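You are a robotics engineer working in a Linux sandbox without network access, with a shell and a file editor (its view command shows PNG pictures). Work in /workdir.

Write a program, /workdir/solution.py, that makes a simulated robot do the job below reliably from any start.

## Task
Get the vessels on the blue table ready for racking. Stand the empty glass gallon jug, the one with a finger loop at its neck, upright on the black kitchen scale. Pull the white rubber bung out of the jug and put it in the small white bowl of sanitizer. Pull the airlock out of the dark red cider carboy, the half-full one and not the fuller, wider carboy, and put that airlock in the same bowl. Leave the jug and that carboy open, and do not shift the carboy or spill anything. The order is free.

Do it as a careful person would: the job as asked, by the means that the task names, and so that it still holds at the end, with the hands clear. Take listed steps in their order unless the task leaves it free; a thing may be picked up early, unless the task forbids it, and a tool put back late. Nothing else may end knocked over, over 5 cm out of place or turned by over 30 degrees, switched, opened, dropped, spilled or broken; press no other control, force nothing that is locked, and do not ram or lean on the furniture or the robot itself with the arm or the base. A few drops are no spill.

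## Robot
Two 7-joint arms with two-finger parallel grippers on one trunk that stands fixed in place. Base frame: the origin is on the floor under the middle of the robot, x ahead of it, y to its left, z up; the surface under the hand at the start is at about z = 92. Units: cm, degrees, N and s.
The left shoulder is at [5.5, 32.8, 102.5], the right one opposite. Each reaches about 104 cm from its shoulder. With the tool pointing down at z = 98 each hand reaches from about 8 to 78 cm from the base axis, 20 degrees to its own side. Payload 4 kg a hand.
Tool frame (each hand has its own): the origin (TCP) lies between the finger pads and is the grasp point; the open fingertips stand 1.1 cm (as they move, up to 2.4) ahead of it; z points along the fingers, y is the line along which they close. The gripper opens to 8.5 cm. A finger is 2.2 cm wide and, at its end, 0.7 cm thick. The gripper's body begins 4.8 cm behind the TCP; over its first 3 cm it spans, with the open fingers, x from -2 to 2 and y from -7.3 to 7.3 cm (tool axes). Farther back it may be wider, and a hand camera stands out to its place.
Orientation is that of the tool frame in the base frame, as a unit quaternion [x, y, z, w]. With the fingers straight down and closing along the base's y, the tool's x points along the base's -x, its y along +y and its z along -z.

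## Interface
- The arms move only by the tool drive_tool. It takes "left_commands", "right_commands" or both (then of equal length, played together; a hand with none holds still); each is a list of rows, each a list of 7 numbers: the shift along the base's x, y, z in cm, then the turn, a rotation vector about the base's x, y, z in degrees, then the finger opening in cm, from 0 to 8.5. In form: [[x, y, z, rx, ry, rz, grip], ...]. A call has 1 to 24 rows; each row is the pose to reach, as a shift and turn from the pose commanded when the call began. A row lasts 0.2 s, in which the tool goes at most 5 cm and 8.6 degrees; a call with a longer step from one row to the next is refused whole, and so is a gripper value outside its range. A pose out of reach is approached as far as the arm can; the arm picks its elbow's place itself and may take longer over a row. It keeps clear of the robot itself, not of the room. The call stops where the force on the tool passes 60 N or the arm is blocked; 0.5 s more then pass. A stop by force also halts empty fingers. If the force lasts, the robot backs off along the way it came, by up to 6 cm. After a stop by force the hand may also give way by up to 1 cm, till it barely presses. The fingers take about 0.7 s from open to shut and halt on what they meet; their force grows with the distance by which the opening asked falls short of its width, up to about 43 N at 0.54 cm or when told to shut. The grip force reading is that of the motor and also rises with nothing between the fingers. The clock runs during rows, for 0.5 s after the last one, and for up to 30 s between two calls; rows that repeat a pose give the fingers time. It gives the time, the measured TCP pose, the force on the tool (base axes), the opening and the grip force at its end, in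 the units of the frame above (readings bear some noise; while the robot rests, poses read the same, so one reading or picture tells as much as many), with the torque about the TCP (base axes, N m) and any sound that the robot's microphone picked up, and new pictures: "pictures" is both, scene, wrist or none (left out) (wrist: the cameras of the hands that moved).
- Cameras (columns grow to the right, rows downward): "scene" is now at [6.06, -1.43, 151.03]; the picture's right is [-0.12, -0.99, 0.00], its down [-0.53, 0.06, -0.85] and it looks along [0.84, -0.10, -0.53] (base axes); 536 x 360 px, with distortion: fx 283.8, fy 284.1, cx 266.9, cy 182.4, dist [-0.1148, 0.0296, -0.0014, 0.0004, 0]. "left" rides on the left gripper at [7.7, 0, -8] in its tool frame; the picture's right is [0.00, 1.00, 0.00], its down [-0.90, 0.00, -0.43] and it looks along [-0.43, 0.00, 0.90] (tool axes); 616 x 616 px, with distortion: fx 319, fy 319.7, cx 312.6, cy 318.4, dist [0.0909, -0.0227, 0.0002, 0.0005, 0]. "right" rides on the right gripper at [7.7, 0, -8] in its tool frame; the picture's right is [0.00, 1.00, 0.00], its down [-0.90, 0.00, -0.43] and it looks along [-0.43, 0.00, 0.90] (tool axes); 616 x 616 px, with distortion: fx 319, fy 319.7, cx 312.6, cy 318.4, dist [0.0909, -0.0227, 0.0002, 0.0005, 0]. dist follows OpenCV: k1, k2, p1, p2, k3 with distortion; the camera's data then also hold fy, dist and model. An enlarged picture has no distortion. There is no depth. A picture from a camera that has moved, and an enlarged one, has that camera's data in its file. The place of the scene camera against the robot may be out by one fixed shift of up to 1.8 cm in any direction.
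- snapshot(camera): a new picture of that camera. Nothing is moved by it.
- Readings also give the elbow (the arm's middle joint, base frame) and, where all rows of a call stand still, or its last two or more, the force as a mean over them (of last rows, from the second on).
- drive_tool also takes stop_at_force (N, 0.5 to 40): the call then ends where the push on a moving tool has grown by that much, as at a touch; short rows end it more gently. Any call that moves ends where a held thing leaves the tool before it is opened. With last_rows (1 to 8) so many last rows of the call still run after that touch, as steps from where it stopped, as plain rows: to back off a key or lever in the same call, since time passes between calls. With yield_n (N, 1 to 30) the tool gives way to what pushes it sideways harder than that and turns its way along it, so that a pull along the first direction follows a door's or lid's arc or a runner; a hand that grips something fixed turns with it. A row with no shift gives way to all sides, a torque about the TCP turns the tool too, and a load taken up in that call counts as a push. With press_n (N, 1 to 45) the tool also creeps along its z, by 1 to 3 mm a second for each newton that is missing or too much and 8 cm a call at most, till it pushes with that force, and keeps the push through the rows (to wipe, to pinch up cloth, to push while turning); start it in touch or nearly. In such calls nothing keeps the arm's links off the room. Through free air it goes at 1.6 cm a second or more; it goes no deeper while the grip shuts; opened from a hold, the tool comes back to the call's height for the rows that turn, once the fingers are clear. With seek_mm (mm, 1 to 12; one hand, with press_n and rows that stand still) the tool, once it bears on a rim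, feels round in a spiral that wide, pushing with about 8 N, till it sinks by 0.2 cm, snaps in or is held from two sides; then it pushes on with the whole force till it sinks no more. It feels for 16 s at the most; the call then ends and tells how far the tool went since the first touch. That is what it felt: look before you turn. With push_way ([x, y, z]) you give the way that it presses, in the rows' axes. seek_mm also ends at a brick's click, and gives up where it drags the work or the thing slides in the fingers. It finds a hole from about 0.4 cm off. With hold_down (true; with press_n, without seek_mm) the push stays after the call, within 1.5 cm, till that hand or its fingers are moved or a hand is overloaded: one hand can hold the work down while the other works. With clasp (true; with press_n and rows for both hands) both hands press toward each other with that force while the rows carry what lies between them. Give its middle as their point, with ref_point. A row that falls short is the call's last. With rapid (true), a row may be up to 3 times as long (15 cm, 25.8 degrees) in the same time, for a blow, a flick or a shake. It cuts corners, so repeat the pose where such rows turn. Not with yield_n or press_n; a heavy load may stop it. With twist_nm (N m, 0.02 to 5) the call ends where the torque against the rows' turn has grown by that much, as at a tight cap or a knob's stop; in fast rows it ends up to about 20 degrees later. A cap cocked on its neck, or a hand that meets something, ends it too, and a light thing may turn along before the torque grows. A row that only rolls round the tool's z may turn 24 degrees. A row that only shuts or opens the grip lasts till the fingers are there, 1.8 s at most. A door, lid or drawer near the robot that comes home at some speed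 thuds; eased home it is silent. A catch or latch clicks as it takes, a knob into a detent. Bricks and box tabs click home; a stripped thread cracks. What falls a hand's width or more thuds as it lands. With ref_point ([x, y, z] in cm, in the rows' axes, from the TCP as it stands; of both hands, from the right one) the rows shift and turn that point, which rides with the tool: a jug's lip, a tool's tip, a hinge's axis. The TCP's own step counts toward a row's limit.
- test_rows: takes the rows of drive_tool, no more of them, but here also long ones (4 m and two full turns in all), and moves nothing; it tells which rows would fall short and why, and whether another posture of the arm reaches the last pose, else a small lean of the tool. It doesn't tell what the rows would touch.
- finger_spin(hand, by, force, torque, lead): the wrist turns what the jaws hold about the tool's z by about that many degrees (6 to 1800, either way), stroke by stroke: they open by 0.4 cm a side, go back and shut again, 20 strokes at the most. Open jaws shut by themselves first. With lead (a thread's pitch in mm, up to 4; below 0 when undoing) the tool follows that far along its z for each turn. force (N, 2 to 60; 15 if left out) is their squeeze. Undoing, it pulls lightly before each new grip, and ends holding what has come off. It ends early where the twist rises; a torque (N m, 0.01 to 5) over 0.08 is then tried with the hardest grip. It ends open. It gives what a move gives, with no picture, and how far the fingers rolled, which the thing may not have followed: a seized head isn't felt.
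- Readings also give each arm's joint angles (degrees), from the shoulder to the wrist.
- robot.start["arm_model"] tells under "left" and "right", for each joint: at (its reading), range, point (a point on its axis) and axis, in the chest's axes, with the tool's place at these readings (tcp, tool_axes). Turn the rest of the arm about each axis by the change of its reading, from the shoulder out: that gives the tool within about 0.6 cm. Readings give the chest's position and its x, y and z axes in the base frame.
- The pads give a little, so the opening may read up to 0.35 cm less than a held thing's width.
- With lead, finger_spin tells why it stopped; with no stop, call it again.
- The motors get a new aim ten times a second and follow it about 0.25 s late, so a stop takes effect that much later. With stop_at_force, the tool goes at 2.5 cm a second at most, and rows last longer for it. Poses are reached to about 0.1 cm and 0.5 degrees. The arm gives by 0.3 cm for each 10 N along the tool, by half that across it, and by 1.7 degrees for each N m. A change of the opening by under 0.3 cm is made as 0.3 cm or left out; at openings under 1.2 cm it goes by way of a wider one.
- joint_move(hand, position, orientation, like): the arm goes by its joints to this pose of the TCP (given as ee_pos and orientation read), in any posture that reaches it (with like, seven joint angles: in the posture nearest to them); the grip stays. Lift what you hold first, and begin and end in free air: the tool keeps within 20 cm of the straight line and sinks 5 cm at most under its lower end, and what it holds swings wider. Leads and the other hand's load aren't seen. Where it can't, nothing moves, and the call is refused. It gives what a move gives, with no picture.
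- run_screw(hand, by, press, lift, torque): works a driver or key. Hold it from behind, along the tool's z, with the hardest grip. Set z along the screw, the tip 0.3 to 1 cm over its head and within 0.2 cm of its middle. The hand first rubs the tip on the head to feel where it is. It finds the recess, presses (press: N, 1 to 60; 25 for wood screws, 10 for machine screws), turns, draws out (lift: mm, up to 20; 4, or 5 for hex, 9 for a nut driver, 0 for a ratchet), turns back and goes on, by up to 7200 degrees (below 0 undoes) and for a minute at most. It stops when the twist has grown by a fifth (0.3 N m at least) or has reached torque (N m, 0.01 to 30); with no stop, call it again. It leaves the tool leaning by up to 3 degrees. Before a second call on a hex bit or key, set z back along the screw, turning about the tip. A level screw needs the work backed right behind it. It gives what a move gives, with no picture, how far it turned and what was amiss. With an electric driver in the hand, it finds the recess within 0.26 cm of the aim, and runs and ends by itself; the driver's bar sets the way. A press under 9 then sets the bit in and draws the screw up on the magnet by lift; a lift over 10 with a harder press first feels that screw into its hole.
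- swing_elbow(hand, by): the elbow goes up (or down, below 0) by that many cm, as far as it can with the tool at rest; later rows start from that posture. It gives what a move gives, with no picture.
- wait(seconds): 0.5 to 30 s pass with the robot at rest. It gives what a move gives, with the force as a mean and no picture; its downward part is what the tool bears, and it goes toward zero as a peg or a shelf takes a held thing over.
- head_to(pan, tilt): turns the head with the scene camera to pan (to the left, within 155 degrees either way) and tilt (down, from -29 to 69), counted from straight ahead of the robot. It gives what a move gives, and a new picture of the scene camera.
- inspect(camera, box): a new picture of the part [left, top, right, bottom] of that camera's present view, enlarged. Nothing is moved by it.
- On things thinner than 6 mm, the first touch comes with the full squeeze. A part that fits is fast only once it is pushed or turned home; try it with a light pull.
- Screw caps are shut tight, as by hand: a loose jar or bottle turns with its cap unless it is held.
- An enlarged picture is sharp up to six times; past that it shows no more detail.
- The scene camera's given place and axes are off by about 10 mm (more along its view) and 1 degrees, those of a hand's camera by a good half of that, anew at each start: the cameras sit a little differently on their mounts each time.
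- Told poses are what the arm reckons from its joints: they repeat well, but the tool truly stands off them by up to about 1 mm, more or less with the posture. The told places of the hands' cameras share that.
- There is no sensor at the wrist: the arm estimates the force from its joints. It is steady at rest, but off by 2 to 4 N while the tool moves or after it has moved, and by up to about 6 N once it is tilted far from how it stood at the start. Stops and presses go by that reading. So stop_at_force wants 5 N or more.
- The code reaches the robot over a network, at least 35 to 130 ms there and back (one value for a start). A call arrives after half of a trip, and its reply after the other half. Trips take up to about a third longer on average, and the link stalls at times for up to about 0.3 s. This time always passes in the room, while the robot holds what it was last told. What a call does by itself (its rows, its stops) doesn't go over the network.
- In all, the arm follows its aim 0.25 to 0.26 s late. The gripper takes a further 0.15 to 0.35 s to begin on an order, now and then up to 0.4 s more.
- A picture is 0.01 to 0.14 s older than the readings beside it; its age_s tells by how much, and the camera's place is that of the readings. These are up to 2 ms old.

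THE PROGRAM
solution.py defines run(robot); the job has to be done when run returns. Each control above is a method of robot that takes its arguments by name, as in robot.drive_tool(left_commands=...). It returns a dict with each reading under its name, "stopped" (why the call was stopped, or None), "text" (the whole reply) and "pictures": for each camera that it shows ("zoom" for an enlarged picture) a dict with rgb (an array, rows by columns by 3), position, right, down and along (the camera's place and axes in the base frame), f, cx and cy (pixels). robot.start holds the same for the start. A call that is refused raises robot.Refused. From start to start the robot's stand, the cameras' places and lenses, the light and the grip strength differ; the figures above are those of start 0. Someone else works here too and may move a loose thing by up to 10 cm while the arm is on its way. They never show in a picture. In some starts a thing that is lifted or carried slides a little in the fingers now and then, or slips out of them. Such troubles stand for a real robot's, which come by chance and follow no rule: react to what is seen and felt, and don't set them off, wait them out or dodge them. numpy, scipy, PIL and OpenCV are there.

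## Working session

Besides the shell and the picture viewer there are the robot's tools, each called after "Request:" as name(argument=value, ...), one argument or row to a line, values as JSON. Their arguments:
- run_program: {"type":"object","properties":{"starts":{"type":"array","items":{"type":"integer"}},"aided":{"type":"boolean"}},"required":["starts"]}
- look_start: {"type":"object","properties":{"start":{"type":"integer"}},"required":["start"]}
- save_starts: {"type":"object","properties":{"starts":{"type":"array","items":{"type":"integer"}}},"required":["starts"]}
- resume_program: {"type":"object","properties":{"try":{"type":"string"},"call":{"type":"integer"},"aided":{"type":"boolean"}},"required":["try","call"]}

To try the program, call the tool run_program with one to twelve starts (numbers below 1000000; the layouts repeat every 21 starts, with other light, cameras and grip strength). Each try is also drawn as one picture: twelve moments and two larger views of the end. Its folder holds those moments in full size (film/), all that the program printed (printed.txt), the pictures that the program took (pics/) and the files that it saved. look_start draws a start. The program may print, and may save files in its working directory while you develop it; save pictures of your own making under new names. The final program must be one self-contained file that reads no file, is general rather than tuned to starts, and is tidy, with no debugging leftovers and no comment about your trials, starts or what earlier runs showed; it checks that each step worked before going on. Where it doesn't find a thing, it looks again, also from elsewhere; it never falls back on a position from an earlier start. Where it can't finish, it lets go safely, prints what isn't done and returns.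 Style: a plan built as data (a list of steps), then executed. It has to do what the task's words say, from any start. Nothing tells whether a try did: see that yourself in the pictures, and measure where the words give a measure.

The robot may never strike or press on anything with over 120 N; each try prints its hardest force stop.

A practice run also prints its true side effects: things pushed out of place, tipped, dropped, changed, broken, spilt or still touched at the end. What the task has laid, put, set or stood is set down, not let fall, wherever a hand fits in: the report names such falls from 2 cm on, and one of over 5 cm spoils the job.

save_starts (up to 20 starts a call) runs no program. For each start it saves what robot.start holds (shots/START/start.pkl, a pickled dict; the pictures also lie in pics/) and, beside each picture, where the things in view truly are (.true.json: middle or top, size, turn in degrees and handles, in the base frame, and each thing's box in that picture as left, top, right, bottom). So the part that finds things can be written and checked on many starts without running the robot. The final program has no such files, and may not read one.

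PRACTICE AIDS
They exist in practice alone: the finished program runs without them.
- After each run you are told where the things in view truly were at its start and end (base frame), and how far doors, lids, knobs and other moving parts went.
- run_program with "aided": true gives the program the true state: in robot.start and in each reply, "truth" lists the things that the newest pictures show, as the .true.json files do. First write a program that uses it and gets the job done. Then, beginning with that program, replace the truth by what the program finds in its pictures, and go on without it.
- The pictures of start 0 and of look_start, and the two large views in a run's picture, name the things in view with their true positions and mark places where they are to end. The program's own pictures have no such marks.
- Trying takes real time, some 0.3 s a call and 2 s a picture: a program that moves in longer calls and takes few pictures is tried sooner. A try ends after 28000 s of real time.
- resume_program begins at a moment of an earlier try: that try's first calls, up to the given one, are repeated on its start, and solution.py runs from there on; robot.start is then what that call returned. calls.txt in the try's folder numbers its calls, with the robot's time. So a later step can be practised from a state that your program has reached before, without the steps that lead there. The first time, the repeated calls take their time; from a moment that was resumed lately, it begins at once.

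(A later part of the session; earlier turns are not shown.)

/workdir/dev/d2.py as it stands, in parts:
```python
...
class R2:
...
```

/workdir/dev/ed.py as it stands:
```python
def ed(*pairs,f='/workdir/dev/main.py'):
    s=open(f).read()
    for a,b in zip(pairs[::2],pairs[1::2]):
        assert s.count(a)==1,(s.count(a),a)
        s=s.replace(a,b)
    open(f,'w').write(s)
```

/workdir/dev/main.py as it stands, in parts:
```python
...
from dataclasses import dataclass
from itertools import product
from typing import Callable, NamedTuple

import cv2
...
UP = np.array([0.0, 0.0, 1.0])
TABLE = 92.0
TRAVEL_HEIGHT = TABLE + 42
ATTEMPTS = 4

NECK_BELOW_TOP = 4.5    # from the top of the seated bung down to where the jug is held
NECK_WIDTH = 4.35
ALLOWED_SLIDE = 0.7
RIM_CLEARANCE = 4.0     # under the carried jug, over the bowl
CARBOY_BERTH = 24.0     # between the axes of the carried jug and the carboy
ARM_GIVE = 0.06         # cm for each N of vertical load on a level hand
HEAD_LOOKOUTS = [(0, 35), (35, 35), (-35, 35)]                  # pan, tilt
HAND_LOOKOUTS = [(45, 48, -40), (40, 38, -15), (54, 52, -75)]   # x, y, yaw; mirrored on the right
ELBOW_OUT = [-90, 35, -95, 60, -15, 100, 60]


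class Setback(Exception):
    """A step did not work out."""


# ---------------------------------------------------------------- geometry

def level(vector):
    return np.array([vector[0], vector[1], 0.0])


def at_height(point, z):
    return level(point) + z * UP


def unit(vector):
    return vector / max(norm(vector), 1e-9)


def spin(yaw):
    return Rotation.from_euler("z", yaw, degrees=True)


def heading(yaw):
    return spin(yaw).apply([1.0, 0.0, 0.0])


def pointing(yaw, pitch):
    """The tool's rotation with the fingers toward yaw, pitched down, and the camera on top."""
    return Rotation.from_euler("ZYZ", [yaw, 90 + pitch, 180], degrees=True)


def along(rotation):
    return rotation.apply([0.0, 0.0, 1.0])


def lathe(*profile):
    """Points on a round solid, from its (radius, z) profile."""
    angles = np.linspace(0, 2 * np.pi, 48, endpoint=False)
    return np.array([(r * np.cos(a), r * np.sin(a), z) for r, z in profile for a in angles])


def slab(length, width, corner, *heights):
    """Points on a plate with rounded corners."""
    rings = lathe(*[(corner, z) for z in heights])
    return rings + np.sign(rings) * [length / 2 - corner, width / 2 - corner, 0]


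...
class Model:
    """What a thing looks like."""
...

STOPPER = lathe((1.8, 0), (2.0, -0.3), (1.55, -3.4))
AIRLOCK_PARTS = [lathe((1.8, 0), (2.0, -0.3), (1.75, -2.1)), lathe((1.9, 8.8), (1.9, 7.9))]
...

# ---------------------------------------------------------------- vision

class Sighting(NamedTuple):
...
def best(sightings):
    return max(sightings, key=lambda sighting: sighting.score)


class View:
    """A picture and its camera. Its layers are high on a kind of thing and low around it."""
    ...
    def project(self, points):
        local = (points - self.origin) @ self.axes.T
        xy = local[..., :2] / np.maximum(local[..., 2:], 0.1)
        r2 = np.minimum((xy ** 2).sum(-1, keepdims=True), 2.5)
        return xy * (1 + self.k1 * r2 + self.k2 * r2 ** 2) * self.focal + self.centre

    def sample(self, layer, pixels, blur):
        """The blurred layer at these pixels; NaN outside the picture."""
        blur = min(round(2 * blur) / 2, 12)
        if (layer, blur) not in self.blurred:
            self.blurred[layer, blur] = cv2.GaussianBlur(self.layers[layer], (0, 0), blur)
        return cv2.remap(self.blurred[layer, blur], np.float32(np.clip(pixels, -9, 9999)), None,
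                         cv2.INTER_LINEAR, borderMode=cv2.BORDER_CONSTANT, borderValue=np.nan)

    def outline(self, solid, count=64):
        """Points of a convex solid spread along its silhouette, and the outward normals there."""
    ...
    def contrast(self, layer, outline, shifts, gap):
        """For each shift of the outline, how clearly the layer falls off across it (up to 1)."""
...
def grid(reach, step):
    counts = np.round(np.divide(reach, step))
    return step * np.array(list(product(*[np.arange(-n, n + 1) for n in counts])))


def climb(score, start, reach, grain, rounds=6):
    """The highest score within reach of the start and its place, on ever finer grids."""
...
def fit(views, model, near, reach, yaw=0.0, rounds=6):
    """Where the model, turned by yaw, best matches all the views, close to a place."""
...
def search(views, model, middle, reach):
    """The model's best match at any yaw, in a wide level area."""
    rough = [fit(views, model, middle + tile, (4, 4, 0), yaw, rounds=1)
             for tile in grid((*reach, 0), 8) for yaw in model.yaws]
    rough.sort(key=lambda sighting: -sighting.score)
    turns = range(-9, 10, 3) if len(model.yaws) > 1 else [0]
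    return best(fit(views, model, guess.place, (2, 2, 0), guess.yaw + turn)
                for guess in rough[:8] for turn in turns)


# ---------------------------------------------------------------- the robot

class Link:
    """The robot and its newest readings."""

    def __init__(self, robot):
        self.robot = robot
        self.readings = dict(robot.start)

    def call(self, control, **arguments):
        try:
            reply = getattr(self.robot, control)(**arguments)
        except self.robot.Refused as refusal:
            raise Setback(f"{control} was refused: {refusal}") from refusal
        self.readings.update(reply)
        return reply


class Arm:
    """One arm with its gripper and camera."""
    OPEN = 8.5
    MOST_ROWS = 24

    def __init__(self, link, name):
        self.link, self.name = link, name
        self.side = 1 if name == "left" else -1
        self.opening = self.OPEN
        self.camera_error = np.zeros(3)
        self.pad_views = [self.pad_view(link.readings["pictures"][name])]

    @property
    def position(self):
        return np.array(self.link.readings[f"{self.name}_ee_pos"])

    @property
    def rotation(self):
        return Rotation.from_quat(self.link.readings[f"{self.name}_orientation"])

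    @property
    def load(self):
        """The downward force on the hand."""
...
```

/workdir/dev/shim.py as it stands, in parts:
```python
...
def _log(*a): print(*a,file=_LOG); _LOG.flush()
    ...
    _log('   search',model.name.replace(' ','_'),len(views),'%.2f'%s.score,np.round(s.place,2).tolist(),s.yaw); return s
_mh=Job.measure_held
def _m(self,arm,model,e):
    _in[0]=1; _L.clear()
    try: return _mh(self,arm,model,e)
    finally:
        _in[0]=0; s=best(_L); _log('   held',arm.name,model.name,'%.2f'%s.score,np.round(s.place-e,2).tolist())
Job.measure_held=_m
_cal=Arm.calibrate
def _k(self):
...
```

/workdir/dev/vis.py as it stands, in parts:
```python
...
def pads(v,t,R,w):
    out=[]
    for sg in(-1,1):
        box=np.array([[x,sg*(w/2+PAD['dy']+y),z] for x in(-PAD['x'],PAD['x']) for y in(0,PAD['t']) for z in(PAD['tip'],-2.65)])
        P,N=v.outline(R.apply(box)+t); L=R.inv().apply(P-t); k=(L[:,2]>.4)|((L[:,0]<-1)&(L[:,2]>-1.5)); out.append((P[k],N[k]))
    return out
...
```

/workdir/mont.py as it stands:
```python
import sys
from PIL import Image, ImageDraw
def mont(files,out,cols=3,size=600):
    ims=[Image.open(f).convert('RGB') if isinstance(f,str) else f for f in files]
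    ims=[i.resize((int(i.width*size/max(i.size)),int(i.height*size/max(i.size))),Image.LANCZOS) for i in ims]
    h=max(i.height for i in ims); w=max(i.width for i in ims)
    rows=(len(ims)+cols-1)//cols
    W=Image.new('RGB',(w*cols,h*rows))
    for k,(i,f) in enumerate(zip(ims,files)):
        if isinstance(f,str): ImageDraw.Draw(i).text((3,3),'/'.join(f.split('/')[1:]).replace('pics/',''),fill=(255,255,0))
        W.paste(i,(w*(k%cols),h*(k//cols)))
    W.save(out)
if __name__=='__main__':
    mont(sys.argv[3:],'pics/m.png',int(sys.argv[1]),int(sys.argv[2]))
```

View /workdir/pics/m.png

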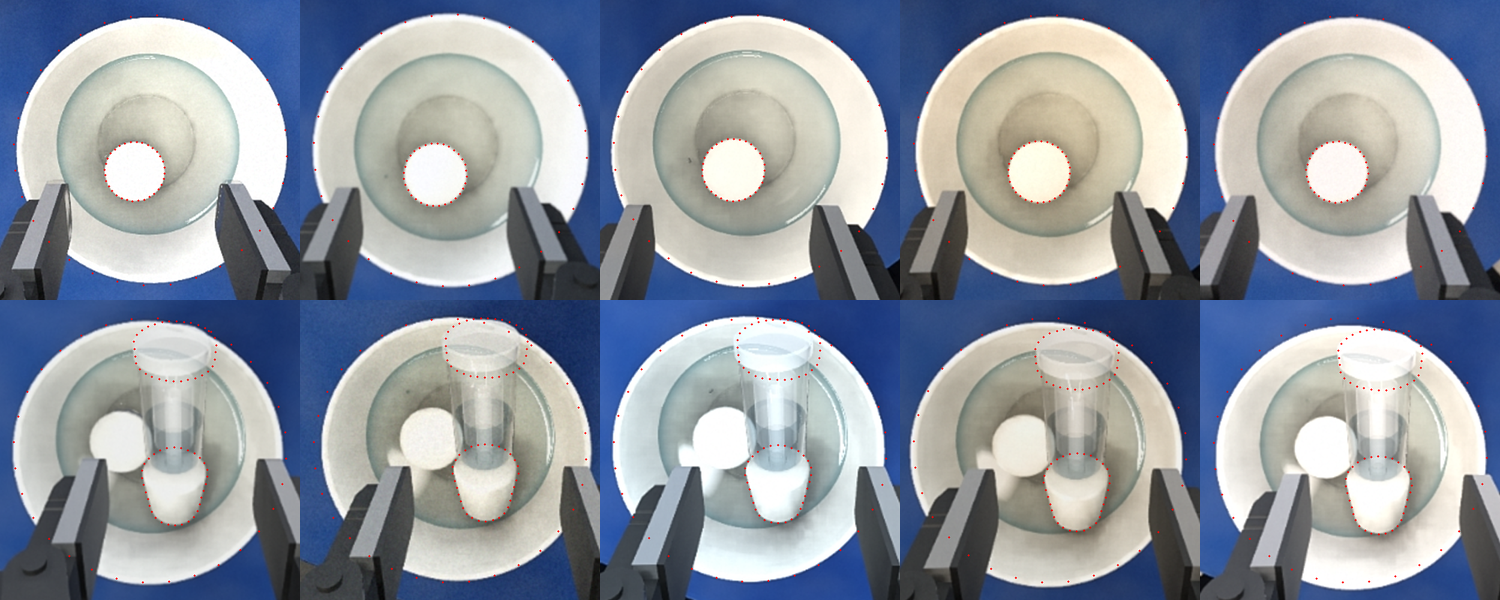

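```bash
cd /workdir/dev && python3 - <<'EOF'
s=open('main.py').read()
head=s[:s.index('# ---------------------------------------------------------------- the robot')]
tail='''# ---------------------------------------------------------------- the robot

class Link:
    """The robot and its newest readings."""

    def __init__(self, robot):
        self.robot = robot
        self.readings = dict(robot.start)

    def call(self, control, **arguments):
        try:
            reply = getattr(self.robot, control)(**arguments)
        except self.robot.Refused as refusal:
            raise Setback(f"{control} was refused: {refusal}") from refusal
        self.readings.update(reply)
        return reply


class Arm:
    """One arm with its gripper and camera."""
    OPEN = 8.5
    MOST_ROWS = 24

    def __init__(self, link, name):
        self.link, self.name = link, name
        self.side = 1 if name == "left" else -1
        self.opening = self.OPEN
        self.held_width = 0.0
        self.taken_from = None      # the pose at which the held thing last stood by itself
        self.camera_error = np.zeros(3)
        self.pad_views = [self.pad_view(link.readings["pictures"][name])]

    @property
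    def position(self):
        return np.array(self.link.readings[f"{self.name}_ee_pos"])

    @property
    def rotation(self):
        return Rotation.from_quat(self.link.readings[f"{self.name}_orientation"])

    @property
    def load(self):
        """The downward force on the hand."""
        return -self.link.readings[f"{self.name}_force"][2]

    @property
    def width(self):
        return self.link.readings[f"{self.name}_width"]

    @property
    def holding(self):
        return self.held_width > 1.5

    # ---- camera

    def picture(self):
        return self.link.call("snapshot", camera=self.name)["pictures"][self.name]

    def look(self):
        return View(self.picture(), self.rotation.apply(self.camera_error))

    def lookout_pose(self, lookout=HAND_LOOKOUTS[0]):
        x, y, yaw = lookout
        return np.array([x, y * self.side, TRAVEL_HEIGHT]), pointing(yaw * self.side, 35)

    def pad_view(self, picture):
        """A view, the tool's rotation, and the free edges of both open finger pads."""
        view, edges = View(picture), []
        for side in (-1, 1):
            points, normals = view.outline(self.position + self.rotation.apply(PAD * [1, side, 1]))
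            x, _, z = self.rotation.inv().apply(points - self.position).T
            free = (z > 0.4) | ((x < -1) & (z > -1.5))
            edges.append((points[free], normals[free]))
        return view, self.rotation, edges

    def calibrate(self):
        """Measure how far the camera sits off its told place, by the pads against the table."""
        def score(error, shifts, gap):
            return np.max([[view.contrast("solid", edge, -rotation.apply(error + shifts), gap)
                            for edge in edges]
                           for view, rotation, edges in self.pad_views], axis=0).mean(0)

        for lookout in HAND_LOOKOUTS:
            self.move(*self.lookout_pose(lookout))
            self.pad_views.append(self.pad_view(self.picture()))
            quality, self.camera_error = climb(score, np.zeros(3), (2, 2, 2), 0.06)
            if quality > 0.45:
                return
        raise Unseen(f"the {self.name} camera does not show its finger pads")

    # ---- moves

    def rows(self, shift, count, turn=(0, 0, 0)):
        """The first of so many equal rows, as many as one call takes."""
        return [[*map(float, np.append(shift, turn) * (row + 1) / count), self.opening]
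                for row in range(min(count, self.MOST_ROWS))]

    def play(self, rows, **options):
        return self.link.call("drive_tool", **{f"{self.name}_commands": rows}, **options)

    def drive(self, rows, **options):
        """Play rows and make sure that nothing was lost; gives the reason if they were stopped."""
        held = self.holding
        stopped = self.play(rows, **options)["stopped"]
        self.feel()
        if held and not self.holding:
            raise Setback(f"the {self.name} hand lost what it held")
        return stopped

    def move(self, position, rotation=None, step=4.0):
        """Go straight to a pose, by so many cm a row, and make sure of having got there."""
        rotation = self.rotation if rotation is None else rotation
        for slack in (0.1, 1.0, 1.0, 1.0):
            shift = position - self.position
            turn = (rotation * self.rotation.inv()).as_rotvec(degrees=True)
            if norm(shift) < slack and norm(turn) < 4 * slack:
                return
            count = ceil(max(norm(shift) / step, norm(turn) / 8))
            stopped = self.drive(self.rows(shift, count, turn))
            if stopped:
                raise Setback(stopped)
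        raise Setback(f"the {self.name} hand does not reach {np.round(position)}")

    def swing(self, position, rotation):
        """Go to a pose in free air by the joints, ending with the elbow out."""
        self.link.call("joint_move", hand=self.name, position=position.tolist(),
                       orientation=rotation.as_quat().tolist(), like=ELBOW_OUT)
        if norm(position - self.position) > 1:
            raise Setback(f"the {self.name} arm was held up")

    def touch_down(self, distance, force):
        """Sink slowly until something pushes back with this force."""
        if not self.drive(self.rows(-distance * UP, ceil(distance / 0.3)), stop_at_force=force):
            raise Setback(f"the {self.name} hand felt nothing under it")

    def park(self):
        """Take the empty hand back along its fingers, up, and out to its own side."""
        position, rotation = self.lookout_pose()
        if abs(self.position[2] - TRAVEL_HEIGHT) > 2:
            self.move(self.position - 10 * along(self.rotation), step=2)
        if self.position[2] < TRAVEL_HEIGHT - 3:
            yaw = bearing(self.rotation.apply([0, 1, 0])) + 90
            upright = pointing(yaw, 25) if heading(yaw)[0] > -0.3 else None
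            self.move(at_height(self.position, TRAVEL_HEIGHT - 2), upright)
        self.opening = self.OPEN
        try:
            self.move(position, rotation)
        except Setback:
            if norm(position - self.position) > 15:
                raise
            self.swing(position, rotation)

    # ---- fingers

    def set_opening(self, opening):
        self.opening = opening
        self.play(self.rows(np.zeros(3), 2))
        self.held_width = self.width if opening == 0 else 0.0

    def feel(self):
        """If the fingers have moved on what they hold, shut them to learn what is left."""
        if self.holding and abs(self.width - self.held_width) > 0.25:
            self.set_opening(0)

    def grip(self, width, leeway=0.5):
        """Shut the fingers, and open them again unless they hold something of this width."""
        opening = self.opening
        self.set_opening(0)
        felt = self.width
        if abs(felt - width) > leeway:
            self.set_opening(opening)
            raise Setback(f"the {self.name} fingers shut to {felt} cm instead of {width} cm")
        self.taken_from = self.position, self.rotation

    def release(self):
        """Stop bearing or pressing the standing thing in the hand, then open the fingers."""
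        if self.holding:
            self.drive(self.rows(-ARM_GIVE * self.load * UP, 4))
            self.set_opening(self.OPEN)

    def put_back(self):
        """Set what the hand holds down where it last stood, and let go."""
        position, rotation = self.taken_from
        if norm(level(position - self.position)) > 2:
            height = max(position[2] + 7, TRAVEL_HEIGHT)
            self.move(at_height(self.position, height), rotation)
            self.move(at_height(position, height), step=3)
        if self.position[2] > position[2] + 4:
            self.move(position + 4 * UP, step=2)
        self.touch_down(5.5, force=7)
        self.release()


# ---------------------------------------------------------------- the job

def neck_grasp(place, pitch=10):
    """How the right hand holds the jug at a place: within reach, and with its wrist bent."""
    return pointing(67 + bearing(place - RIGHT_SHOULDER) / 2, pitch)


class Job:
    """The steps. Each checks its outcome and can be begun again after a setback."""

    def __init__(self, robot):
        self.link = Link(robot)
        self.left, self.right = Arm(self.link, "left"), Arm(self.link, "right")
        self.arms = {"right": self.right, "left": self.left}
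        self.airlock_yaws = cycle(AIRLOCK_LOOKOUTS)
        self.seen = {}          # the newest Sighting of each model
        self.carrier = {}       # the arm that took each plug
        self.in_tool = {}       # the middle of each held plug, in its hand's frame

    # ---- keeping track of things

    def lookouts(self, model):
        """Views from one place after another. Small things need two views from a hand."""
        if model.grain > 0.25:
            for pan, tilt in HEAD_LOOKOUTS:
                yield [View(self.link.call("head_to", pan=pan, tilt=tilt)["pictures"]["scene"])]
        for lookout, arm in product(HAND_LOOKOUTS, self.arms.values()):
            if not arm.holding:
                arm.park()
                position, rotation = arm.lookout_pose(lookout)
                views = []
                for aside in (8 * arm.side, 0):
                    arm.move(position + rotation.apply([0, aside, 0]), rotation)
                    views.append(arm.look())
                arm.park()
                yield views

    def find(self, model):
        """Where a thing was last seen; failing that, look for it all over the table."""
        if model not in self.seen:
            for views in self.lookouts(model):
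                sighting = search(views, model, at_height(WORKSPACE, TABLE + model.height),
                                  WORKSPACE_REACH)
                if sighting.score >= model.least_score:
                    self.seen[model] = sighting
                    break
            else:
                raise Unseen(f"the {model.name} is nowhere to be seen")
        return self.seen[model].place

    def expect(self, model, place):
        self.seen[model] = Sighting(0.0, place)

    def track(self, model, view):
        """Find a thing anew round where it was last seen; gives how far from there it is."""
        expected = self.find(model)
        sighting = search([view], model, expected, (8, 8))
        if sighting.score < model.least_score:
            del self.seen[model]
            raise Unseen(f"the {model.name} is not where it was expected")
        self.seen[model] = sighting
        return norm(sighting.place - expected)

    def home_in(self, arm, model, stations):
        """Near a thing by (offset, rotation) stations and measure its place from all of them.

        If it turns out to have moved, begin again at the first station.
        """
        views = []
        for _ in range(3 * len(stations)):
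            offset, rotation = stations[len(views)]
            arm.move(self.find(model) + offset, rotation)
            view = arm.look()
            stayed = self.track(model, view) < (1.5 if views else 4.0)
            views = views + [view] if stayed else []
            if len(views) == len(stations):
                _, place, yaw = self.seen[model]
                return fit(views, model, place, (1, 1, len(views) - 1), yaw).place
        raise Setback(f"the {model.name} does not stay in one place")

    def raise_hand(self, hand):
        """Draw a hand back from the table, turn its camera forward and calibrate that."""
        arm = self.arms[hand]
        if arm.position[2] < TRAVEL_HEIGHT - 5:
            arm.move(arm.position + [-5, 0, 7])
            arm.move(np.array([36, 36 * arm.side, TRAVEL_HEIGHT - 1]), pointing(180, 117))
        arm.swing(*arm.lookout_pose())
        arm.calibrate()

    # ---- the scale

    def watch_scale(self):
        """Post the left hand where it sees the scale and is out of the jug's way."""
        self.home_in(self.left, SCALE, [(np.array([-12, 25, 34]), pointing(-62, 28))])

    def see_display(self):
        view = self.left.look()
        self.track(SCALE, view)
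        _, middle, axis = self.seen[SCALE]
        ends = [fit([view], DISPLAY, middle + DISPLAY_OFFSET * heading(yaw), (1, 1, 0), yaw)
                for yaw in (axis, axis + 180)]
        return view, best(ends)

    def see_pan(self):
        """The middle of the scale's pan, which lies toward the end without the display."""
        _, display = self.see_display()
        offset = PAN_OFFSET if display.score >= DISPLAY.least_score else 0
        return self.find(SCALE) + offset * heading(display.yaw)

    def check_scale(self):
        """The display must show a number of several digits, not the zero of an empty pan."""
        self.watch_scale()
        view, display = self.see_display()
        self.left.park()
        if writing_length(view, display) < LOADED_WRITING:
            raise Setback("the scale does not show the jug's weight")

    # ---- the jug

    def top_of_held_jug(self):
        return measure_held(self.right, BUNG, self.right.position + NECK_BELOW_TOP * UP)

    def jug_has_slid(self, top):
        return norm(top - NECK_BELOW_TOP * UP - self.right.position) > ALLOWED_SLIDE

    def grip_neck(self, top):
        self.right.release()
        self.right.move(top - NECK_BELOW_TOP * UP, step=2)
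        self.right.grip(NECK_WIDTH)

    def grip_jug(self):
        """Take the jug by its neck, unless the hand still has it."""
        arm = self.right
        if arm.holding:
            return
        if arm.opening == 0:    # it slipped out, so look under the hand first
            on_scale = norm(level(arm.position - self.find(SCALE))) < 7
            foot = at_height(arm.position, TABLE + on_scale * SCALE.height)
            self.expect(BUNG, foot + BUNG.height * UP)
            arm.set_opening(Arm.OPEN)
        if arm.position[2] < TRAVEL_HEIGHT - 5:
            arm.move(arm.position - 7 * along(arm.rotation), step=2)
        place = self.find(BUNG)
        before = -NECK_BELOW_TOP * UP - 8 * along(neck_grasp(place))
        stations = [(before + 11 * UP, neck_grasp(place, 27)), (before, neck_grasp(place))]
        self.grip_neck(self.home_in(arm, BUNG, stations))

    def hoist_jug(self):
        """Bring the jug's foot well above the bowl's rim; gives where its top then is."""
        top = self.top_of_held_jug()
        rise = TABLE + BOWL.height + RIM_CLEARANCE + BUNG.height - top[2]
        if rise < 1:
            return top
        self.right.move(self.right.position + rise * UP, step=1.5)
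        return self.top_of_held_jug()

    def set_jug_down(self, top, spot):
        """Lower the jug onto a spot till that bears it; take it anew if it has slid."""
        arm = self.right
        goal = spot + BUNG.height * UP
        gap = np.clip(top[2] - goal[2], 0, 3.5)
        arm.move(arm.position + goal - top + gap * UP, step=2)
        arm.touch_down(gap + 3, force=20)
        top = self.top_of_held_jug()
        if abs(top[2] - goal[2]) > 1.3:
            raise Setback("the jug does not stand at the height that it should")
        arm.taken_from = arm.position, arm.rotation
        self.expect(BUNG, at_height(top, goal[2]))
        if self.jug_has_slid(top):
            self.grip_neck(self.find(BUNG))

    def lift_jug(self):
        top = self.hoist_jug()
        if self.jug_has_slid(top):
            self.set_jug_down(top, at_height(top, self.find(BUNG)[2] - BUNG.height))
            self.hoist_jug()

    def stand_jug_on_scale(self):
        arm = self.right
        pan = self.see_pan()
        self.hoist_jug()
        start, goal = arm.position, at_height(pan, arm.position[2])
        carboy = at_height(self.find(CARBOY), start[2])
        nearest = min(np.linspace(start, goal), key=lambda point: norm(point - carboy))
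        if norm(nearest - carboy) < CARBOY_BERTH:
            detour = carboy + (CARBOY_BERTH + 1) * unit(nearest - carboy)
            arm.move(detour, neck_grasp(detour), step=3)
        arm.move(goal, neck_grasp(goal), step=3)
        if self.track(SCALE, self.left.look()) > 1.5:
            raise Setback("the scale has moved")
        self.set_jug_down(self.top_of_held_jug(), pan)

    def release_jug(self):
        self.right.release()
        self.right.park()

    # ---- the bung and the airlock

    def grip_plug(self, plug, arm, stations):
        """Take a plug in its vessel's mouth. False if it came out earlier and was dropped."""
        if arm.holding:
            return True
        arm.opening = Arm.OPEN
        try:
            place = self.home_in(arm, plug.seated, stations)
        except Unseen:
            if plug in self.carrier:
                return False
            raise
        arm.opening = plug.width + 2.5
        arm.move(place + plug.hold, step=1.5)
        arm.grip(plug.width)
        self.carrier[plug] = arm
        return True

    def lift_out(self, plug):
        """Lift a loosened plug clear of its vessel and see how it sits in the fingers."""
        arm = self.carrier[plug]
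        arm.move(arm.taken_from[0] + 8 * UP, step=1)
        place = measure_held(arm, plug.seated, arm.position - plug.hold)
        self.in_tool[plug] = arm.rotation.inv().apply(place + plug.middle * UP - arm.position)

    def ease_bung_out(self):
        """Pull the bung up little by little while the right hand keeps the jug down."""
        left, right = self.left, self.right
        neck_height = right.taken_from[0][2]
        seated = left.taken_from[0][2] - neck_height
        for _ in range(16):
            sink = 1.3 * max(0, right.position[2] - neck_height)
            reply = self.link.call("drive_tool", left_commands=left.rows(0.4 * UP, 2),
                                   right_commands=right.rows(-sink * UP, 2))
            left.feel()
            if not left.holding:
                raise Setback("the fingers slipped off the bung")
            if "pop" in reply["text"] or left.position[2] - right.position[2] > seated + 1.5:
                return
            if reply["stopped"]:
                break
        raise Setback("the bung does not come loose")

    def pull_bung(self):
        neck = self.right.taken_from[0]
        self.expect(BUNG, at_height(neck, TABLE + SCALE.height + BUNG.height))
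        station = BUNG_PLUG.hold - 7 * along(BUNG_GRASP), BUNG_GRASP
        if self.grip_plug(BUNG_PLUG, self.left, [station]):
            self.ease_bung_out()
            self.lift_out(BUNG_PLUG)

    def pull_airlock(self):
        arm, hold = self.right, AIRLOCK_PLUG.hold
        if not arm.holding:
            arm.park()
            self.seen.pop(CARBOY, None)
            self.expect(AIRLOCK, self.find(CARBOY) + AIRLOCK.height * UP)
        yaw = next(self.airlock_yaws)
        stations = [(hold - 20 * along(pointing(yaw, 8)), pointing(yaw, 14)),
                    (hold - 8 * along(AIRLOCK_GRASP), AIRLOCK_GRASP)]
        if self.grip_plug(AIRLOCK_PLUG, arm, stations):
            self.expect(CARBOY, at_height(arm.position, TABLE))
            arm.move(arm.position + 1.5 * UP, step=0.25)
            self.lift_out(AIRLOCK_PLUG)

    def hover_over_bowl(self, plug, *offsets):
        """Travel level till near the bowl, then sink toward it; gives the middle of its rim."""
        arm = self.carrier[plug]
        way = level(self.find(BOWL) - arm.position)
        if norm(way) > 15:
            arm.move(arm.position + way - 12 * unit(way))
        overview = 16 * UP - 7 * unit(level(along(plug.laying)))
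        return self.home_in(arm, BOWL, [(offset, plug.laying) for offset in (overview, *offsets)])

    def lies_in_bowl(self, plug):
        """Whether the bowl holds a white stopper for each plug pulled so far."""
        rim = self.hover_over_bowl(plug)
        return count_stoppers(self.carrier[plug].look(), rim) >= len(self.carrier)

    def put_in_bowl(self, plug):
        if not self.carrier[plug].holding:
            self.park(plug)
            if self.lies_in_bowl(plug):
                return
            self.pick_up_fallen(plug)
        arm = self.carrier[plug]
        rest = plug.spot - plug.laying.apply(self.in_tool[plug])
        rest = rest + self.hover_over_bowl(plug, at_height(rest, 7))
        arm.move(rest + 2.5 * UP, step=2)
        arm.touch_down(6.5, force=6)
        if arm.position[2] > rest[2] + 1.5:
            raise Setback(f"the {plug.seated.name} does not come to rest in the bowl")
        arm.set_opening(arm.width + 1.1)
        arm.move(arm.position + 9 * UP, step=2)
        if not self.lies_in_bowl(plug):
            raise Unseen(f"the {plug.seated.name} is not seen in the bowl")

    def park(self, plug):
        self.carrier[plug].park()

    # ---- mishaps

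    def clearance(self, route, rotation):
        """The least gap between the hand on this route and the vessels, the jug on the scale."""
        vessels = [(self.find(CARBOY), 12, 34), (self.find(CARBOY), 4, 43),
                   (self.find(SCALE), 9.5, 33), (self.find(BOWL), 7.5, 7.5)]
        path = np.vstack([np.linspace(a, b, 20) for a, b in zip(route, route[1:])])
        points = (path[:, None] + rotation.apply(HAND_HULL)).reshape(-1, 3)
        return min(np.maximum(norm(points[:, :2] - axis[:2], axis=1) - radius,
                              points[:, 2] - TABLE - height).min()
                   for axis, radius, height in vessels)

    def pick_up_fallen(self, plug):
        """Take a dropped plug from the table, with the hand and the grasp that have room."""
        self.park(plug)
        self.seen.pop(plug.fallen, None)
        place = self.find(plug.fallen)
        options = []
        for arm, grasp in product(self.arms.values(), plug.fallen_grasps):
            rotation = spin(self.seen[plug.fallen].yaw) * grasp
            free_air = np.array([38, 46 * arm.side, TABLE + 20])
            room = self.clearance([free_air, place + 12 * UP, place], rotation)
            if room > 0:
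                options.append((min(room, 2) - norm(place - free_air) / 20,
                                arm, rotation, free_air))
        if not options:
            raise Setback(f"there is no room to get at the {plug.fallen.name}")
        _, arm, rotation, free_air = max(options, key=lambda option: option[0])
        arm.swing(free_air, rotation)
        try:
            place = self.home_in(arm, plug.fallen, [(12 * UP, rotation)])
            arm.opening = plug.width + 3
            arm.move(at_height(place, TABLE + 2.7), step=1.5)
            arm.grip(plug.width, leeway=1.3)
            self.carrier[plug] = arm
            self.in_tool[plug] = rotation.inv().apply(place - arm.position)
        finally:
            arm.move(at_height(arm.position, TABLE + 14), step=2)
            arm.move(free_air)
            arm.swing(*arm.lookout_pose())

    def settle(self):
        """After a setback, let things come to rest and feel what the hands still hold."""
        self.link.call("wait", seconds=1.5)
        for arm in self.arms.values():
            arm.feel()

    def let_go(self):
        for arm in (self.left, self.right):
            try:
                if arm.holding:
                    arm.put_back()
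                arm.park()
            except Setback as setback:
                print(f"Could not clear the {arm.name} hand: {setback}.")


# ---------------------------------------------------------------- the plan

class Step(NamedTuple):
    goal: str
    action: Callable
    arguments: tuple = ()
    mend: Optional[Callable] = None     # comes first whenever the step is begun again


PLAN = [
    Step("raise the right hand", Job.raise_hand, ("right",)),
    Step("raise the left hand", Job.raise_hand, ("left",)),
    Step("find the cider carboy", Job.find, (CARBOY,)),
    Step("find the bowl", Job.find, (BOWL,)),
    Step("find the scale", Job.watch_scale),
    Step("take the jug by its neck", Job.grip_jug),
    Step("lift the jug", Job.lift_jug, mend=Job.grip_jug),
    Step("stand the jug on the scale", Job.stand_jug_on_scale, mend=Job.grip_jug),
    Step("pull the bung out of the jug", Job.pull_bung),
    Step("let go of the jug", Job.release_jug),
    Step("put the bung in the bowl", Job.put_in_bowl, (BUNG_PLUG,)),
    Step("take the hand away from the bung", Job.park, (BUNG_PLUG,)),
    Step("pull the airlock out of the carboy", Job.pull_airlock),
    Step("put the airlock in the bowl", Job.put_in_bowl, (AIRLOCK_PLUG,)),
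    Step("take the hand away from the airlock", Job.park, (AIRLOCK_PLUG,)),
    Step("see that the scale still bears the jug", Job.check_scale),
]


def carry_out(job, step):
    for attempt in range(ATTEMPTS):
        try:
            if attempt:
                job.settle()
                if step.mend:
                    step.mend(job)
            step.action(job, *step.arguments)
            return True
        except Setback as setback:
            print(f"Could not yet {step.goal}: {setback}.")
    return False


def run(robot):
    job = Job(robot)
    for index, step in enumerate(PLAN):
        if not carry_out(job, step):
            job.let_go()
            print("Not done:", "; ".join(undone.goal for undone in PLAN[index:]))
            return
    print("Done: the jug stands on the scale; the bung and the airlock are in the bowl.")
'''
open('main.py','w').write(head+tail)
from ed import ed
s=open('main.py').read()
a=s.index('STOPPER = lathe'); b=s.index('# ---------------------------------------------------------------- vision')
ed(s[a:b],'''# The bung and the airlock have their origin at the top of their white stopper.
STOPPER = lathe((1.8, 0), (2.0, -0.3), (1.55, -3.4))
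STOPPER_HEAD = lathe((1.8, 0), (2.0, -0.3), (1.75, -2.1))
STOPPER_ANY_WAY_UP = lathe(*[(1.9 * np.cos(a), 1.9 * np.sin(a)) for a in np.linspace(-1.3, 1.3, 7)])
AIRLOCK_CAP = lathe((1.9, 8.8), (1.9, 7.9))
AIRLOCK_MIDDLE = 2.7
AIRLOCK_LYING = [Rotation.from_euler("y", 90, degrees=True).apply(part - AIRLOCK_MIDDLE * UP)
                 for part in (STOPPER, AIRLOCK_CAP)]

BUNG = Model("jug's bung", [STOPPER], 32.55, "pale", 0.1, 0.75)
AIRLOCK = Model("airlock", [STOPPER_HEAD, AIRLOCK_CAP], 44.9, "pale", 0.1, 0.42)
FALLEN_BUNG = Model("fallen bung", [STOPPER_ANY_WAY_UP], 1.8, "white", 0.25, 0.75)
FALLEN_AIRLOCK = Model("fallen airlock", AIRLOCK_LYING, 1.9, "pale", 0.25, 0.65, range(0, 360, 18))
SOAKING_STOPPER = Model("stopper", [STOPPER_ANY_WAY_UP], 3.8, "pale", 0.25, 0.38)
BOWL = Model("bowl", [lathe((7.5, -0.1), (6.8, -3), (4, -6.8))], 6.8, "white", 0.28, 0.42)
CARBOY = Model("half-full carboy", [lathe((10.6, 0.7), (11.4, 2.5), (11.4, 19.2))],
               0.0, "dark", 0.8, 0.4)
SCALE = Model("scale", [slab(22, 17, 2, -0.1, -1.5)], 1.8, "solid", 0.35, 0.5, range(0, 180, 18))
DISPLAY = Model("scale's display", [slab(2.4, 6, 0.1, 0)], 1.8, "pale", 0.2, 0.6)
DISPLAY_OFFSET = 8.7    # along the scale, from its middle
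PAN_OFFSET = -1.8
LOADED_WRITING = 3.3    # a weight in grams is written longer than this, a zero shorter


@dataclass(frozen=True, eq=False)
class Plug:
    """A thing that goes from a vessel's mouth into the bowl."""
    seated: Model
    fallen: Model
    width: float            # between the fingers
    middle: float           # height of its middle over its origin
    hold: np.ndarray        # the grasp point, from its origin
    laying: Rotation        # of the hand in the bowl
    spot: np.ndarray        # where its middle comes to rest, from the middle of the bowl's rim
    fallen_grasps: list     # rotations of the hand, for the fallen model at yaw 0


BUNG_GRASP = pointing(-50, 60)
AIRLOCK_GRASP = pointing(28, 14)
BUNG_PLUG = Plug(BUNG, FALLEN_BUNG, width=3.9, middle=-1.7,
                 hold=-0.2 * UP - 0.9 * along(BUNG_GRASP),
                 laying=pointing(-45, 66), spot=np.array([-0.8, 1.55, -4.0]),
                 fallen_grasps=[pointing(yaw, 85) for yaw in (0, 30, -30, 60, -60, 90, -90)])
AIRLOCK_PLUG = Plug(AIRLOCK, FALLEN_AIRLOCK, width=3.5, middle=AIRLOCK_MIDDLE, hold=3.4 * UP,
                    laying=pointing(25, 74), spot=np.array([1.4, -1.4, -0.4]),
                    fallen_grasps=[pointing(0, 100)])


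''',
'''from itertools import product
from typing import Callable, NamedTuple
''','''from itertools import cycle, product
from math import ceil
from typing import Callable, NamedTuple, Optional
''',
'''ATTEMPTS = 4
''','''WORKSPACE = (60, 0)
WORKSPACE_REACH = (32, 72)
ATTEMPTS = 5
''',
'''ELBOW_OUT = [-90, 35, -95, 60, -15, 100, 60]
''','''AIRLOCK_LOOKOUTS = [46, 30, 15]                                 # yaw

RIGHT_SHOULDER = np.array([5.5, -32.8, 102.5])
ELBOW_OUT = [-90, 35, -95, 60, -15, 100, 60]
# In the tool frame: the corners of an open finger's pad, and the outermost points of the hand.
PAD = np.array(list(product((-1.05, 1.05), (4.25, 4.88), (-2.65, 1.0))))
HAND_HULL = np.array([*product((-1, 1), (-4.2, 4.2), [1]), *product((-2, 2), (-7, 7), [-6]),
                      *product((-4, 10), (-3, 3), [-10]), *product((-4, 4), (-4, 4), [-24])])
''',
'''    """A step did not work out."""
''','''    """A step did not work out."""


class Unseen(Setback):
    """The pictures do not show a thing."""
''',
'''def pointing(yaw''','''def bearing(vector):
    return np.degrees(np.arctan2(vector[1], vector[0]))


def pointing(yaw''',
'''                for guess in rough[:8] for turn in turns)
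''','''                for guess in rough[:8] for turn in turns)


def measure_held(arm, model, expected):
    """Where an upright thing really is in the hand; it may have slid down."""
    view = arm.look()
    sighting = best(fit([view], model, expected - slide * UP, (1.2, 1.2, 0.8))
                    for slide in range(5))
    if sighting.score < 0.5 * model.least_score:
        raise Unseen(f"the {model.name} is not seen in the {arm.name} hand")
    return sighting.place


def count_stoppers(view, rim):
    """How many white stoppers lie in the bowl that has this middle of its rim."""
    model, places = SOAKING_STOPPER, []
    for offset in grid((3, 3, 0), 3):
        score, place, _ = fit([view], model, at_height(rim + offset, TABLE + model.height),
                              (1, 1, 0))
        new = all(norm(place - other) > 2.8 for other in places)
        if new and score >= model.least_score and norm(level(place - rim)) < 5.2:
            places.append(place)
    return len(places)


def writing_length(view, display):
    """From the first to the last dark stroke on the scale's display."""
    across, lengthwise = np.meshgrid(np.linspace(-0.5, 0.5, 7), np.linspace(-2.5, 2.5, 51))
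    points = np.stack([across, lengthwise, 0 * across], -1) @ spin(display.yaw).as_matrix().T
    paleness = view.sample("pale", view.project(display.place + points), 0.5)
    inked = lengthwise[paleness < paleness.max() - 0.5]
    return np.ptp(inked) if inked.size else 0.0
''')
ed('''_mh=Job.measure_held
def _m(self,arm,model,e):''','''_mh=measure_held
def measure_held(arm,model,e):''','_mh(self,arm','_mh(arm','Job.measure_held=_m\n','''_cs=count_stoppers
def count_stoppers(v,rim):
    _in[0]=1; _L.clear(); n=_cs(v,rim); _in[0]=0; _log('   count',n,sorted({round(s.score,2) for s in _L if norm(level(s.place-rim))<5.2})); return n
_wl=writing_length
def writing_length(*a):
    x=_wl(*a); _log('   writing',round(x,2)); return x
''',f='shim.py')
EOF
cat > u4.py <<'EOF'
from d2 import *
for d in sorted(glob.glob('/workdir/runs/012*'))[:5]:
    r=R2(d); v=r.v('stand',0); s=search([v],SCALE,np.array([47,24,93.8]),(8,8)); D=fit([v],DISPLAY,s.place+[8.7,0,0],(1,1,0)); print(writing_length(v,D),end=' ')
    v=r.v('put the air',-1); D=fit([v],DISPLAY,s.place+[8.7,0,0],(1,1,0)); print(D.score,writing_length(v,D))
EOF
python3 u4.py; cd .. && cat dev/main.py dev/shim.py > solution.py; wc -l dev/main.py
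```

```text
3.1 0.5911456346511841 0.0
2.9000000000000004 0.49958398938179016 0.0
3.1 0.3955722451210022 0.0
3.0 0.3339008092880249 0.0
2.9000000000000004 0.5129708051681519 0.0
893 dev/main.py
```

Request:
run_program(
  starts=[12,26,29,30],
)

```text
start 12: the program ran to its end; ended at 149 s after 96 calls; force stops 0; side effects: none; picture: runs/013_start12/film.png
truly, at the start (base frame, cm): gallon jug with bung middle [53.0, -32.0, 107.2], turned 90.0 degrees; kitchen scale pan top [47.2, 22.0, 93.8], turned 90.0 degrees; red cider carboy middle [76.7, -5.9, 113.4], turned 94.0 degrees; airlock middle [76.7, -5.9, 139.6], turned 94.0 degrees; weighing bowl middle [49.0, -5.0, 95.4], turned 90.0 degrees; rubber bung middle [53.0, -32.0, 122.9], turned 90.0 degrees; kitchen scale middle [49.0, 22.0, 92.9], turned 90.0 degrees; kitchen scale tare button middle [57.6, 27.5, 93.9], slid to -0.0 (shut 0.0, open 0.2); clear hose middle [56.6, 59.1, 92.6]
truly, at the end (base frame, cm): gallon jug with bung middle [47.4, 21.1, 109.0], turned 119.0 degrees; kitchen scale pan top [47.2, 22.0, 93.8], turned 90.0 degrees; red cider carboy middle [76.7, -5.9, 113.4], turned 94.0 degrees; airlock middle [50.6, -5.9, 97.9], turned 100.0 degrees; weighing bowl middle [49.0, -5.0, 95.4], turned 90.0 degrees; clear hose middle [56.6, 59.1, 92.6]
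truly, parts that move: kitchen scale tare button slides from 0 (shut) to 2 (open) mm: -0 at the start, -0 to -0 on the way, -0 at the end
Done: the jug stands on the scale; the bung and the airlock are in the bowl.

start 26: the program ran to its end; ended at 153 s after 95 calls; force stops 0; side effects: none; picture: runs/013_start26/film.png
truly, at the start (base frame, cm): gallon jug with bung middle [53.0, -27.0, 107.2], turned 90.0 degrees; kitchen scale pan top [47.2, 27.0, 93.8], turned 90.0 degrees; red cider carboy middle [76.7, -0.9, 113.4], turned 94.0 degrees; airlock middle [76.7, -0.9, 139.6], turned 94.0 degrees; weighing bowl middle [49.0, 0.0, 95.4], turned 90.0 degrees; rubber bung middle [53.0, -27.0, 122.9], turned 90.0 degrees; kitchen scale middle [49.0, 27.0, 92.9], turned 90.0 degrees; kitchen scale tare button middle [57.6, 32.5, 93.9], slid to -0.0 (shut 0.0, open 0.2); hose end middle [66.7, 17.7, 92.6], turned 155.0 degrees; clear hose middle [56.6, 64.1, 92.6]
truly, at the end (base frame, cm): gallon jug with bung middle [47.6, 26.3, 109.0], turned 115.0 degrees; kitchen scale pan top [47.2, 27.0, 93.8], turned 90.0 degrees; red cider carboy middle [76.7, -0.9, 113.4], turned 94.0 degrees; airlock middle [50.6, -0.8, 97.8], turned 93.0 degrees; weighing bowl middle [49.0, 0.0, 95.4], turned 90.0 degrees; kitchen scale tare button middle [57.6, 32.5, 93.9], slid to -0.0 (shut 0.0, open 0.2)
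truly, parts that move: kitchen scale tare button slides from 0 (shut) to 2 (open) mm: -0 at the start, -0 to -0 on the way, -0 at the end
Done: the jug stands on the scale; the bung and the airlock are in the bowl.

start 29: the program ran to its end; ended at 155 s after 93 calls; force stops 0; side effects: none; picture: runs/013_start29/film.png
truly, at the start (base frame, cm): gallon jug with bung middle [53.0, -27.0, 107.2], turned 90.0 degrees; kitchen scale pan top [47.2, 27.0, 93.8], turned 90.0 degrees; red cider carboy middle [76.7, -0.9, 113.4], turned 94.0 degrees; airlock middle [76.7, -0.9, 139.6], turned 94.0 degrees; weighing bowl middle [49.0, 0.0, 95.4], turned 90.0 degrees; rubber bung middle [53.0, -27.0, 122.9], turned 90.0 degrees; kitchen scale middle [49.0, 27.0, 92.9], turned 90.0 degrees; kitchen scale tare button middle [57.6, 32.5, 93.9], slid to -0.0 (shut 0.0, open 0.2); hose end middle [66.7, 17.7, 92.6], turned 155.0 degrees; clear hose middle [56.6, 64.1, 92.6]
truly, at the end (base frame, cm): gallon jug with bung middle [47.1, 26.9, 109.0], turned 120.0 degrees; kitchen scale pan top [47.2, 27.0, 93.8], turned 90.0 degrees; red cider carboy middle [76.7, -0.9, 113.4], turned 94.0 degrees; airlock middle [50.7, -0.4, 97.8], turned 91.0 degrees; weighing bowl middle [49.1, 0.4, 95.4], turned 89.0 degrees; kitchen scale tare button middle [57.6, 32.5, 93.9], slid to -0.0 (shut 0.0, open 0.2)
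truly, parts that move: kitchen scale tare button slides from 0 (shut) to 2 (open) mm: -0 at the start, -0 to -0 on the way, -0 at the end
Done: the jug stands on the scale; the bung and the airlock are in the bowl.

start 30: the program ran to its end; ended at 146 s after 95 calls; force stops 0; side effects: none; picture: runs/013_start30/film.png
truly, at the start (base frame, cm): gallon jug with bung middle [48.0, -32.0, 107.2], turned 90.0 degrees; kitchen scale pan top [42.2, 22.0, 93.8], turned 90.0 degrees; red cider carboy middle [71.7, -5.9, 113.4], turned 94.0 degrees; airlock middle [71.7, -5.9, 139.6], turned 94.0 degrees; weighing bowl middle [44.0, -5.0, 95.4], turned 90.0 degrees; rubber bung middle [48.0, -32.0, 122.9], turned 90.0 degrees; kitchen scale middle [44.0, 22.0, 92.9], turned 90.0 degrees; kitchen scale tare button middle [52.6, 27.5, 93.9], slid to -0.0 (shut 0.0, open 0.2); clear hose middle [51.6, 59.1, 92.6]
truly, at the end (base frame, cm): gallon jug with bung middle [43.0, 22.0, 109.0], turned 119.0 degrees; kitchen scale pan top [42.2, 22.0, 93.8], turned 90.0 degrees; red cider carboy middle [71.7, -5.9, 113.4], turned 94.0 degrees; airlock middle [45.7, -5.9, 97.8], turned 98.0 degrees; weighing bowl middle [44.0, -4.9, 95.4], turned 89.0 degrees; clear hose middle [51.6, 59.1, 92.6]
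truly, parts that move: kitchen scale tare button slides from 0 (shut) to 2 (open) mm: -0 at the start, -0 to -0 on the way, -0 at the end
Done: the jug stands on the scale; the bung and the airlock are in the bowl.
```

```bash
cd /workdir && cat > dev/sm.py <<'EOF'
import sys,re,glob,collections,numpy as np
S=collections.defaultdict(list)
for d in sys.argv[1:]:
    step=None; L=open(d+'/log.txt').read().split('\n'); st=d.split('start')[-1]
    for i,l in enumerate(L):
        if l.startswith('=='): step=l[3:18]; n=collections.Counter()
        m=re.match(r'\s+(search|held) (\S+ \S+) (\d\.\d\d) (\[.*\])',l)
        if m:
            n[m[2]]+=1; S[step,m[1]+' '+m[2]+' #%d'%min(n[m[2]],3)].append((float(m[3]),st))
            if m[1]=='held': S[step,'slide z'].append((eval(m[4])[2],st))
        m=re.match(r'\s+writing (.*)',l)
        if m: S[step,'writing'].append((float(m[1]),st))
        m=re.match(r'\s+count (\d) (.*)',l)
        if m: S[step,'count'].append((int(m[1]),st)); S[step,'count low'].append((min([x for x in eval(m[2]) if x>.38]+[9]),st)); S[step,'count false'].append((max([x for x in eval(m[2]) if x<=.38]+[0]),st))
        m=re.search(r'tool got\s+.(\[.*?\]) F(\[.*?\])',l)
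        if m: S[step,'touch z'].append((eval(m[1])[2],st))
for k,v in S.items(): print('%-16s %-32s n=%-3d %.2f(%s) %.2f %.2f(%s)'%(*k,len(v),*min(v),np.median([x[0] for x in v]),*max(v)))
EOF
python3 dev/sm.py runs/013*; sed -n '/== put the bung/,/== take/p' runs/013_start29/log.txt | grep -v snaps | sed -E 's/ q\[[^]]*\]//g; s/drive +//'| cut -c1-130 | head -11;  P=runs/013_start29/pics; python3 mont.py 4 420 $(ls $P/*left.png | sed -n '3p;5p;$p') $(ls $P/*right.png | tail -1)
```

```text
find the cider   search half-full_carboy 1 #1     n=4   0.72(29) 0.84 0.88(30)
find the bowl    search bowl 1 #1                 n=4   0.81(29) 0.87 0.91(30)
find the scale   search scale 1 #1                n=4   0.85(30) 0.89 0.90(29)
find the scale   search scale 1 #2                n=4   0.77(30) 0.84 0.92(12)
take the jug by  search jug's_bung 2 #1           n=4   0.93(30) 0.95 0.97(26)
take the jug by  search jug's_bung 1 #1           n=4   0.97(12) 0.97 0.99(26)
take the jug by  search jug's_bung 1 #2           n=4   0.96(12) 0.96 0.98(26)
stand the jug o  search scale 1 #1                n=4   0.78(30) 0.85 0.92(12)
stand the jug o  search scale 1 #2                n=4   0.77(29) 0.82 0.87(12)
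stand the jug o  touch z                          n=4   121.83(12) 121.95 122.26(29)
pull the bung o  search jug's_bung 1 #1           n=4   0.96(30) 0.98 0.99(29)
put the bung in  search bowl 1 #1                 n=4   0.80(30) 0.85 0.95(26)
put the bung in  search bowl 1 #2                 n=4   0.79(30) 0.82 0.84(26)
put the bung in  touch z                          n=4   96.20(29) 96.90 96.93(30)
put the bung in  search bowl 1 #3                 n=4   0.95(26) 0.95 0.96(12)
put the bung in  count                            n=4   1.00(12) 1.00 1.00(30)
put the bung in  count low                        n=4   0.96(12) 0.97 0.98(26)
put the bung in  count false                      n=4   0.11(12) 0.12 0.16(30)
pull the airloc  search half-full_carboy 1 #1     n=4   0.72(29) 0.84 0.88(30)
pull the airloc  search airlock 1 #1              n=4   0.76(29) 0.77 0.79(12)
pull the airloc  search airlock 1 #2              n=4   0.61(29) 0.62 0.65(26)
pull the airloc  held right airlock #1            n=4   0.44(29) 0.47 0.53(26)
pull the airloc  slide z                          n=4   -0.20(29) -0.16 -0.11(26)
put the airlock  search bowl 1 #1                 n=4   0.66(26) 0.67 0.68(12)
put the airlock  search bowl 1 #2                 n=4   0.54(29) 0.58 0.61(12)
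put the airlock  touch z                          n=4   98.48(29) 98.59 98.71(26)
put the airlock  search bowl 1 #3                 n=4   0.91(26) 0.93 0.94(12)
put the airlock  count                            n=4   2.00(12) 2.00 2.00(30)
put the airlock  count low                        n=4   0.79(12) 0.81 0.81(29)
put the airlock  count false                      n=4   0.29(12) 0.29 0.32(29)
see that the sc  search scale 1 #1                n=4   0.75(30) 0.80 0.85(26)
see that the sc  search scale 1 #2                n=4   0.74(30) 0.80 0.85(26)
see that the sc  writing                          n=4   4.90(29) 5.00 5.00(30)
== put the bung in the bowl
#49 t=87.1 l[48.95,12.85,134.96] F[-2.1,-0.2,-2.1] w3.88
#50 t=89.7 l[45.64,5.75,114.7] F[-2.5,-0.7,0.1] w3.84
   search bowl 1 0.87 [48.99, 0.0, 98.8] 0
#52 t=91.2 l[48.25,1.64,105.79] F[-1.7,-0.9,-1.4] w3.8
   search bowl 1 0.83 [49.0, -0.1, 98.8] 0
   fit bowl 2 0.85 [49.0, -0.07, 98.87] 0
#54 t=92.6 l[48.28,1.59,100.19] F[-0.6,0.3,0.5] w3.8
#55 t=96.6 es on the row's line, as far along as the tool got  l[48.27,1.53,96.2] F[-0.9,-1.0,0.2] w3.8
#56 t=98.4 l[48.25,1.59,96.2] F[-1.1,-1.7,-0.1] w4.9
#57 t=100.2 l[48.25,1.62,105.19] F[-0.2,0.1,-1.9] w4.9
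```

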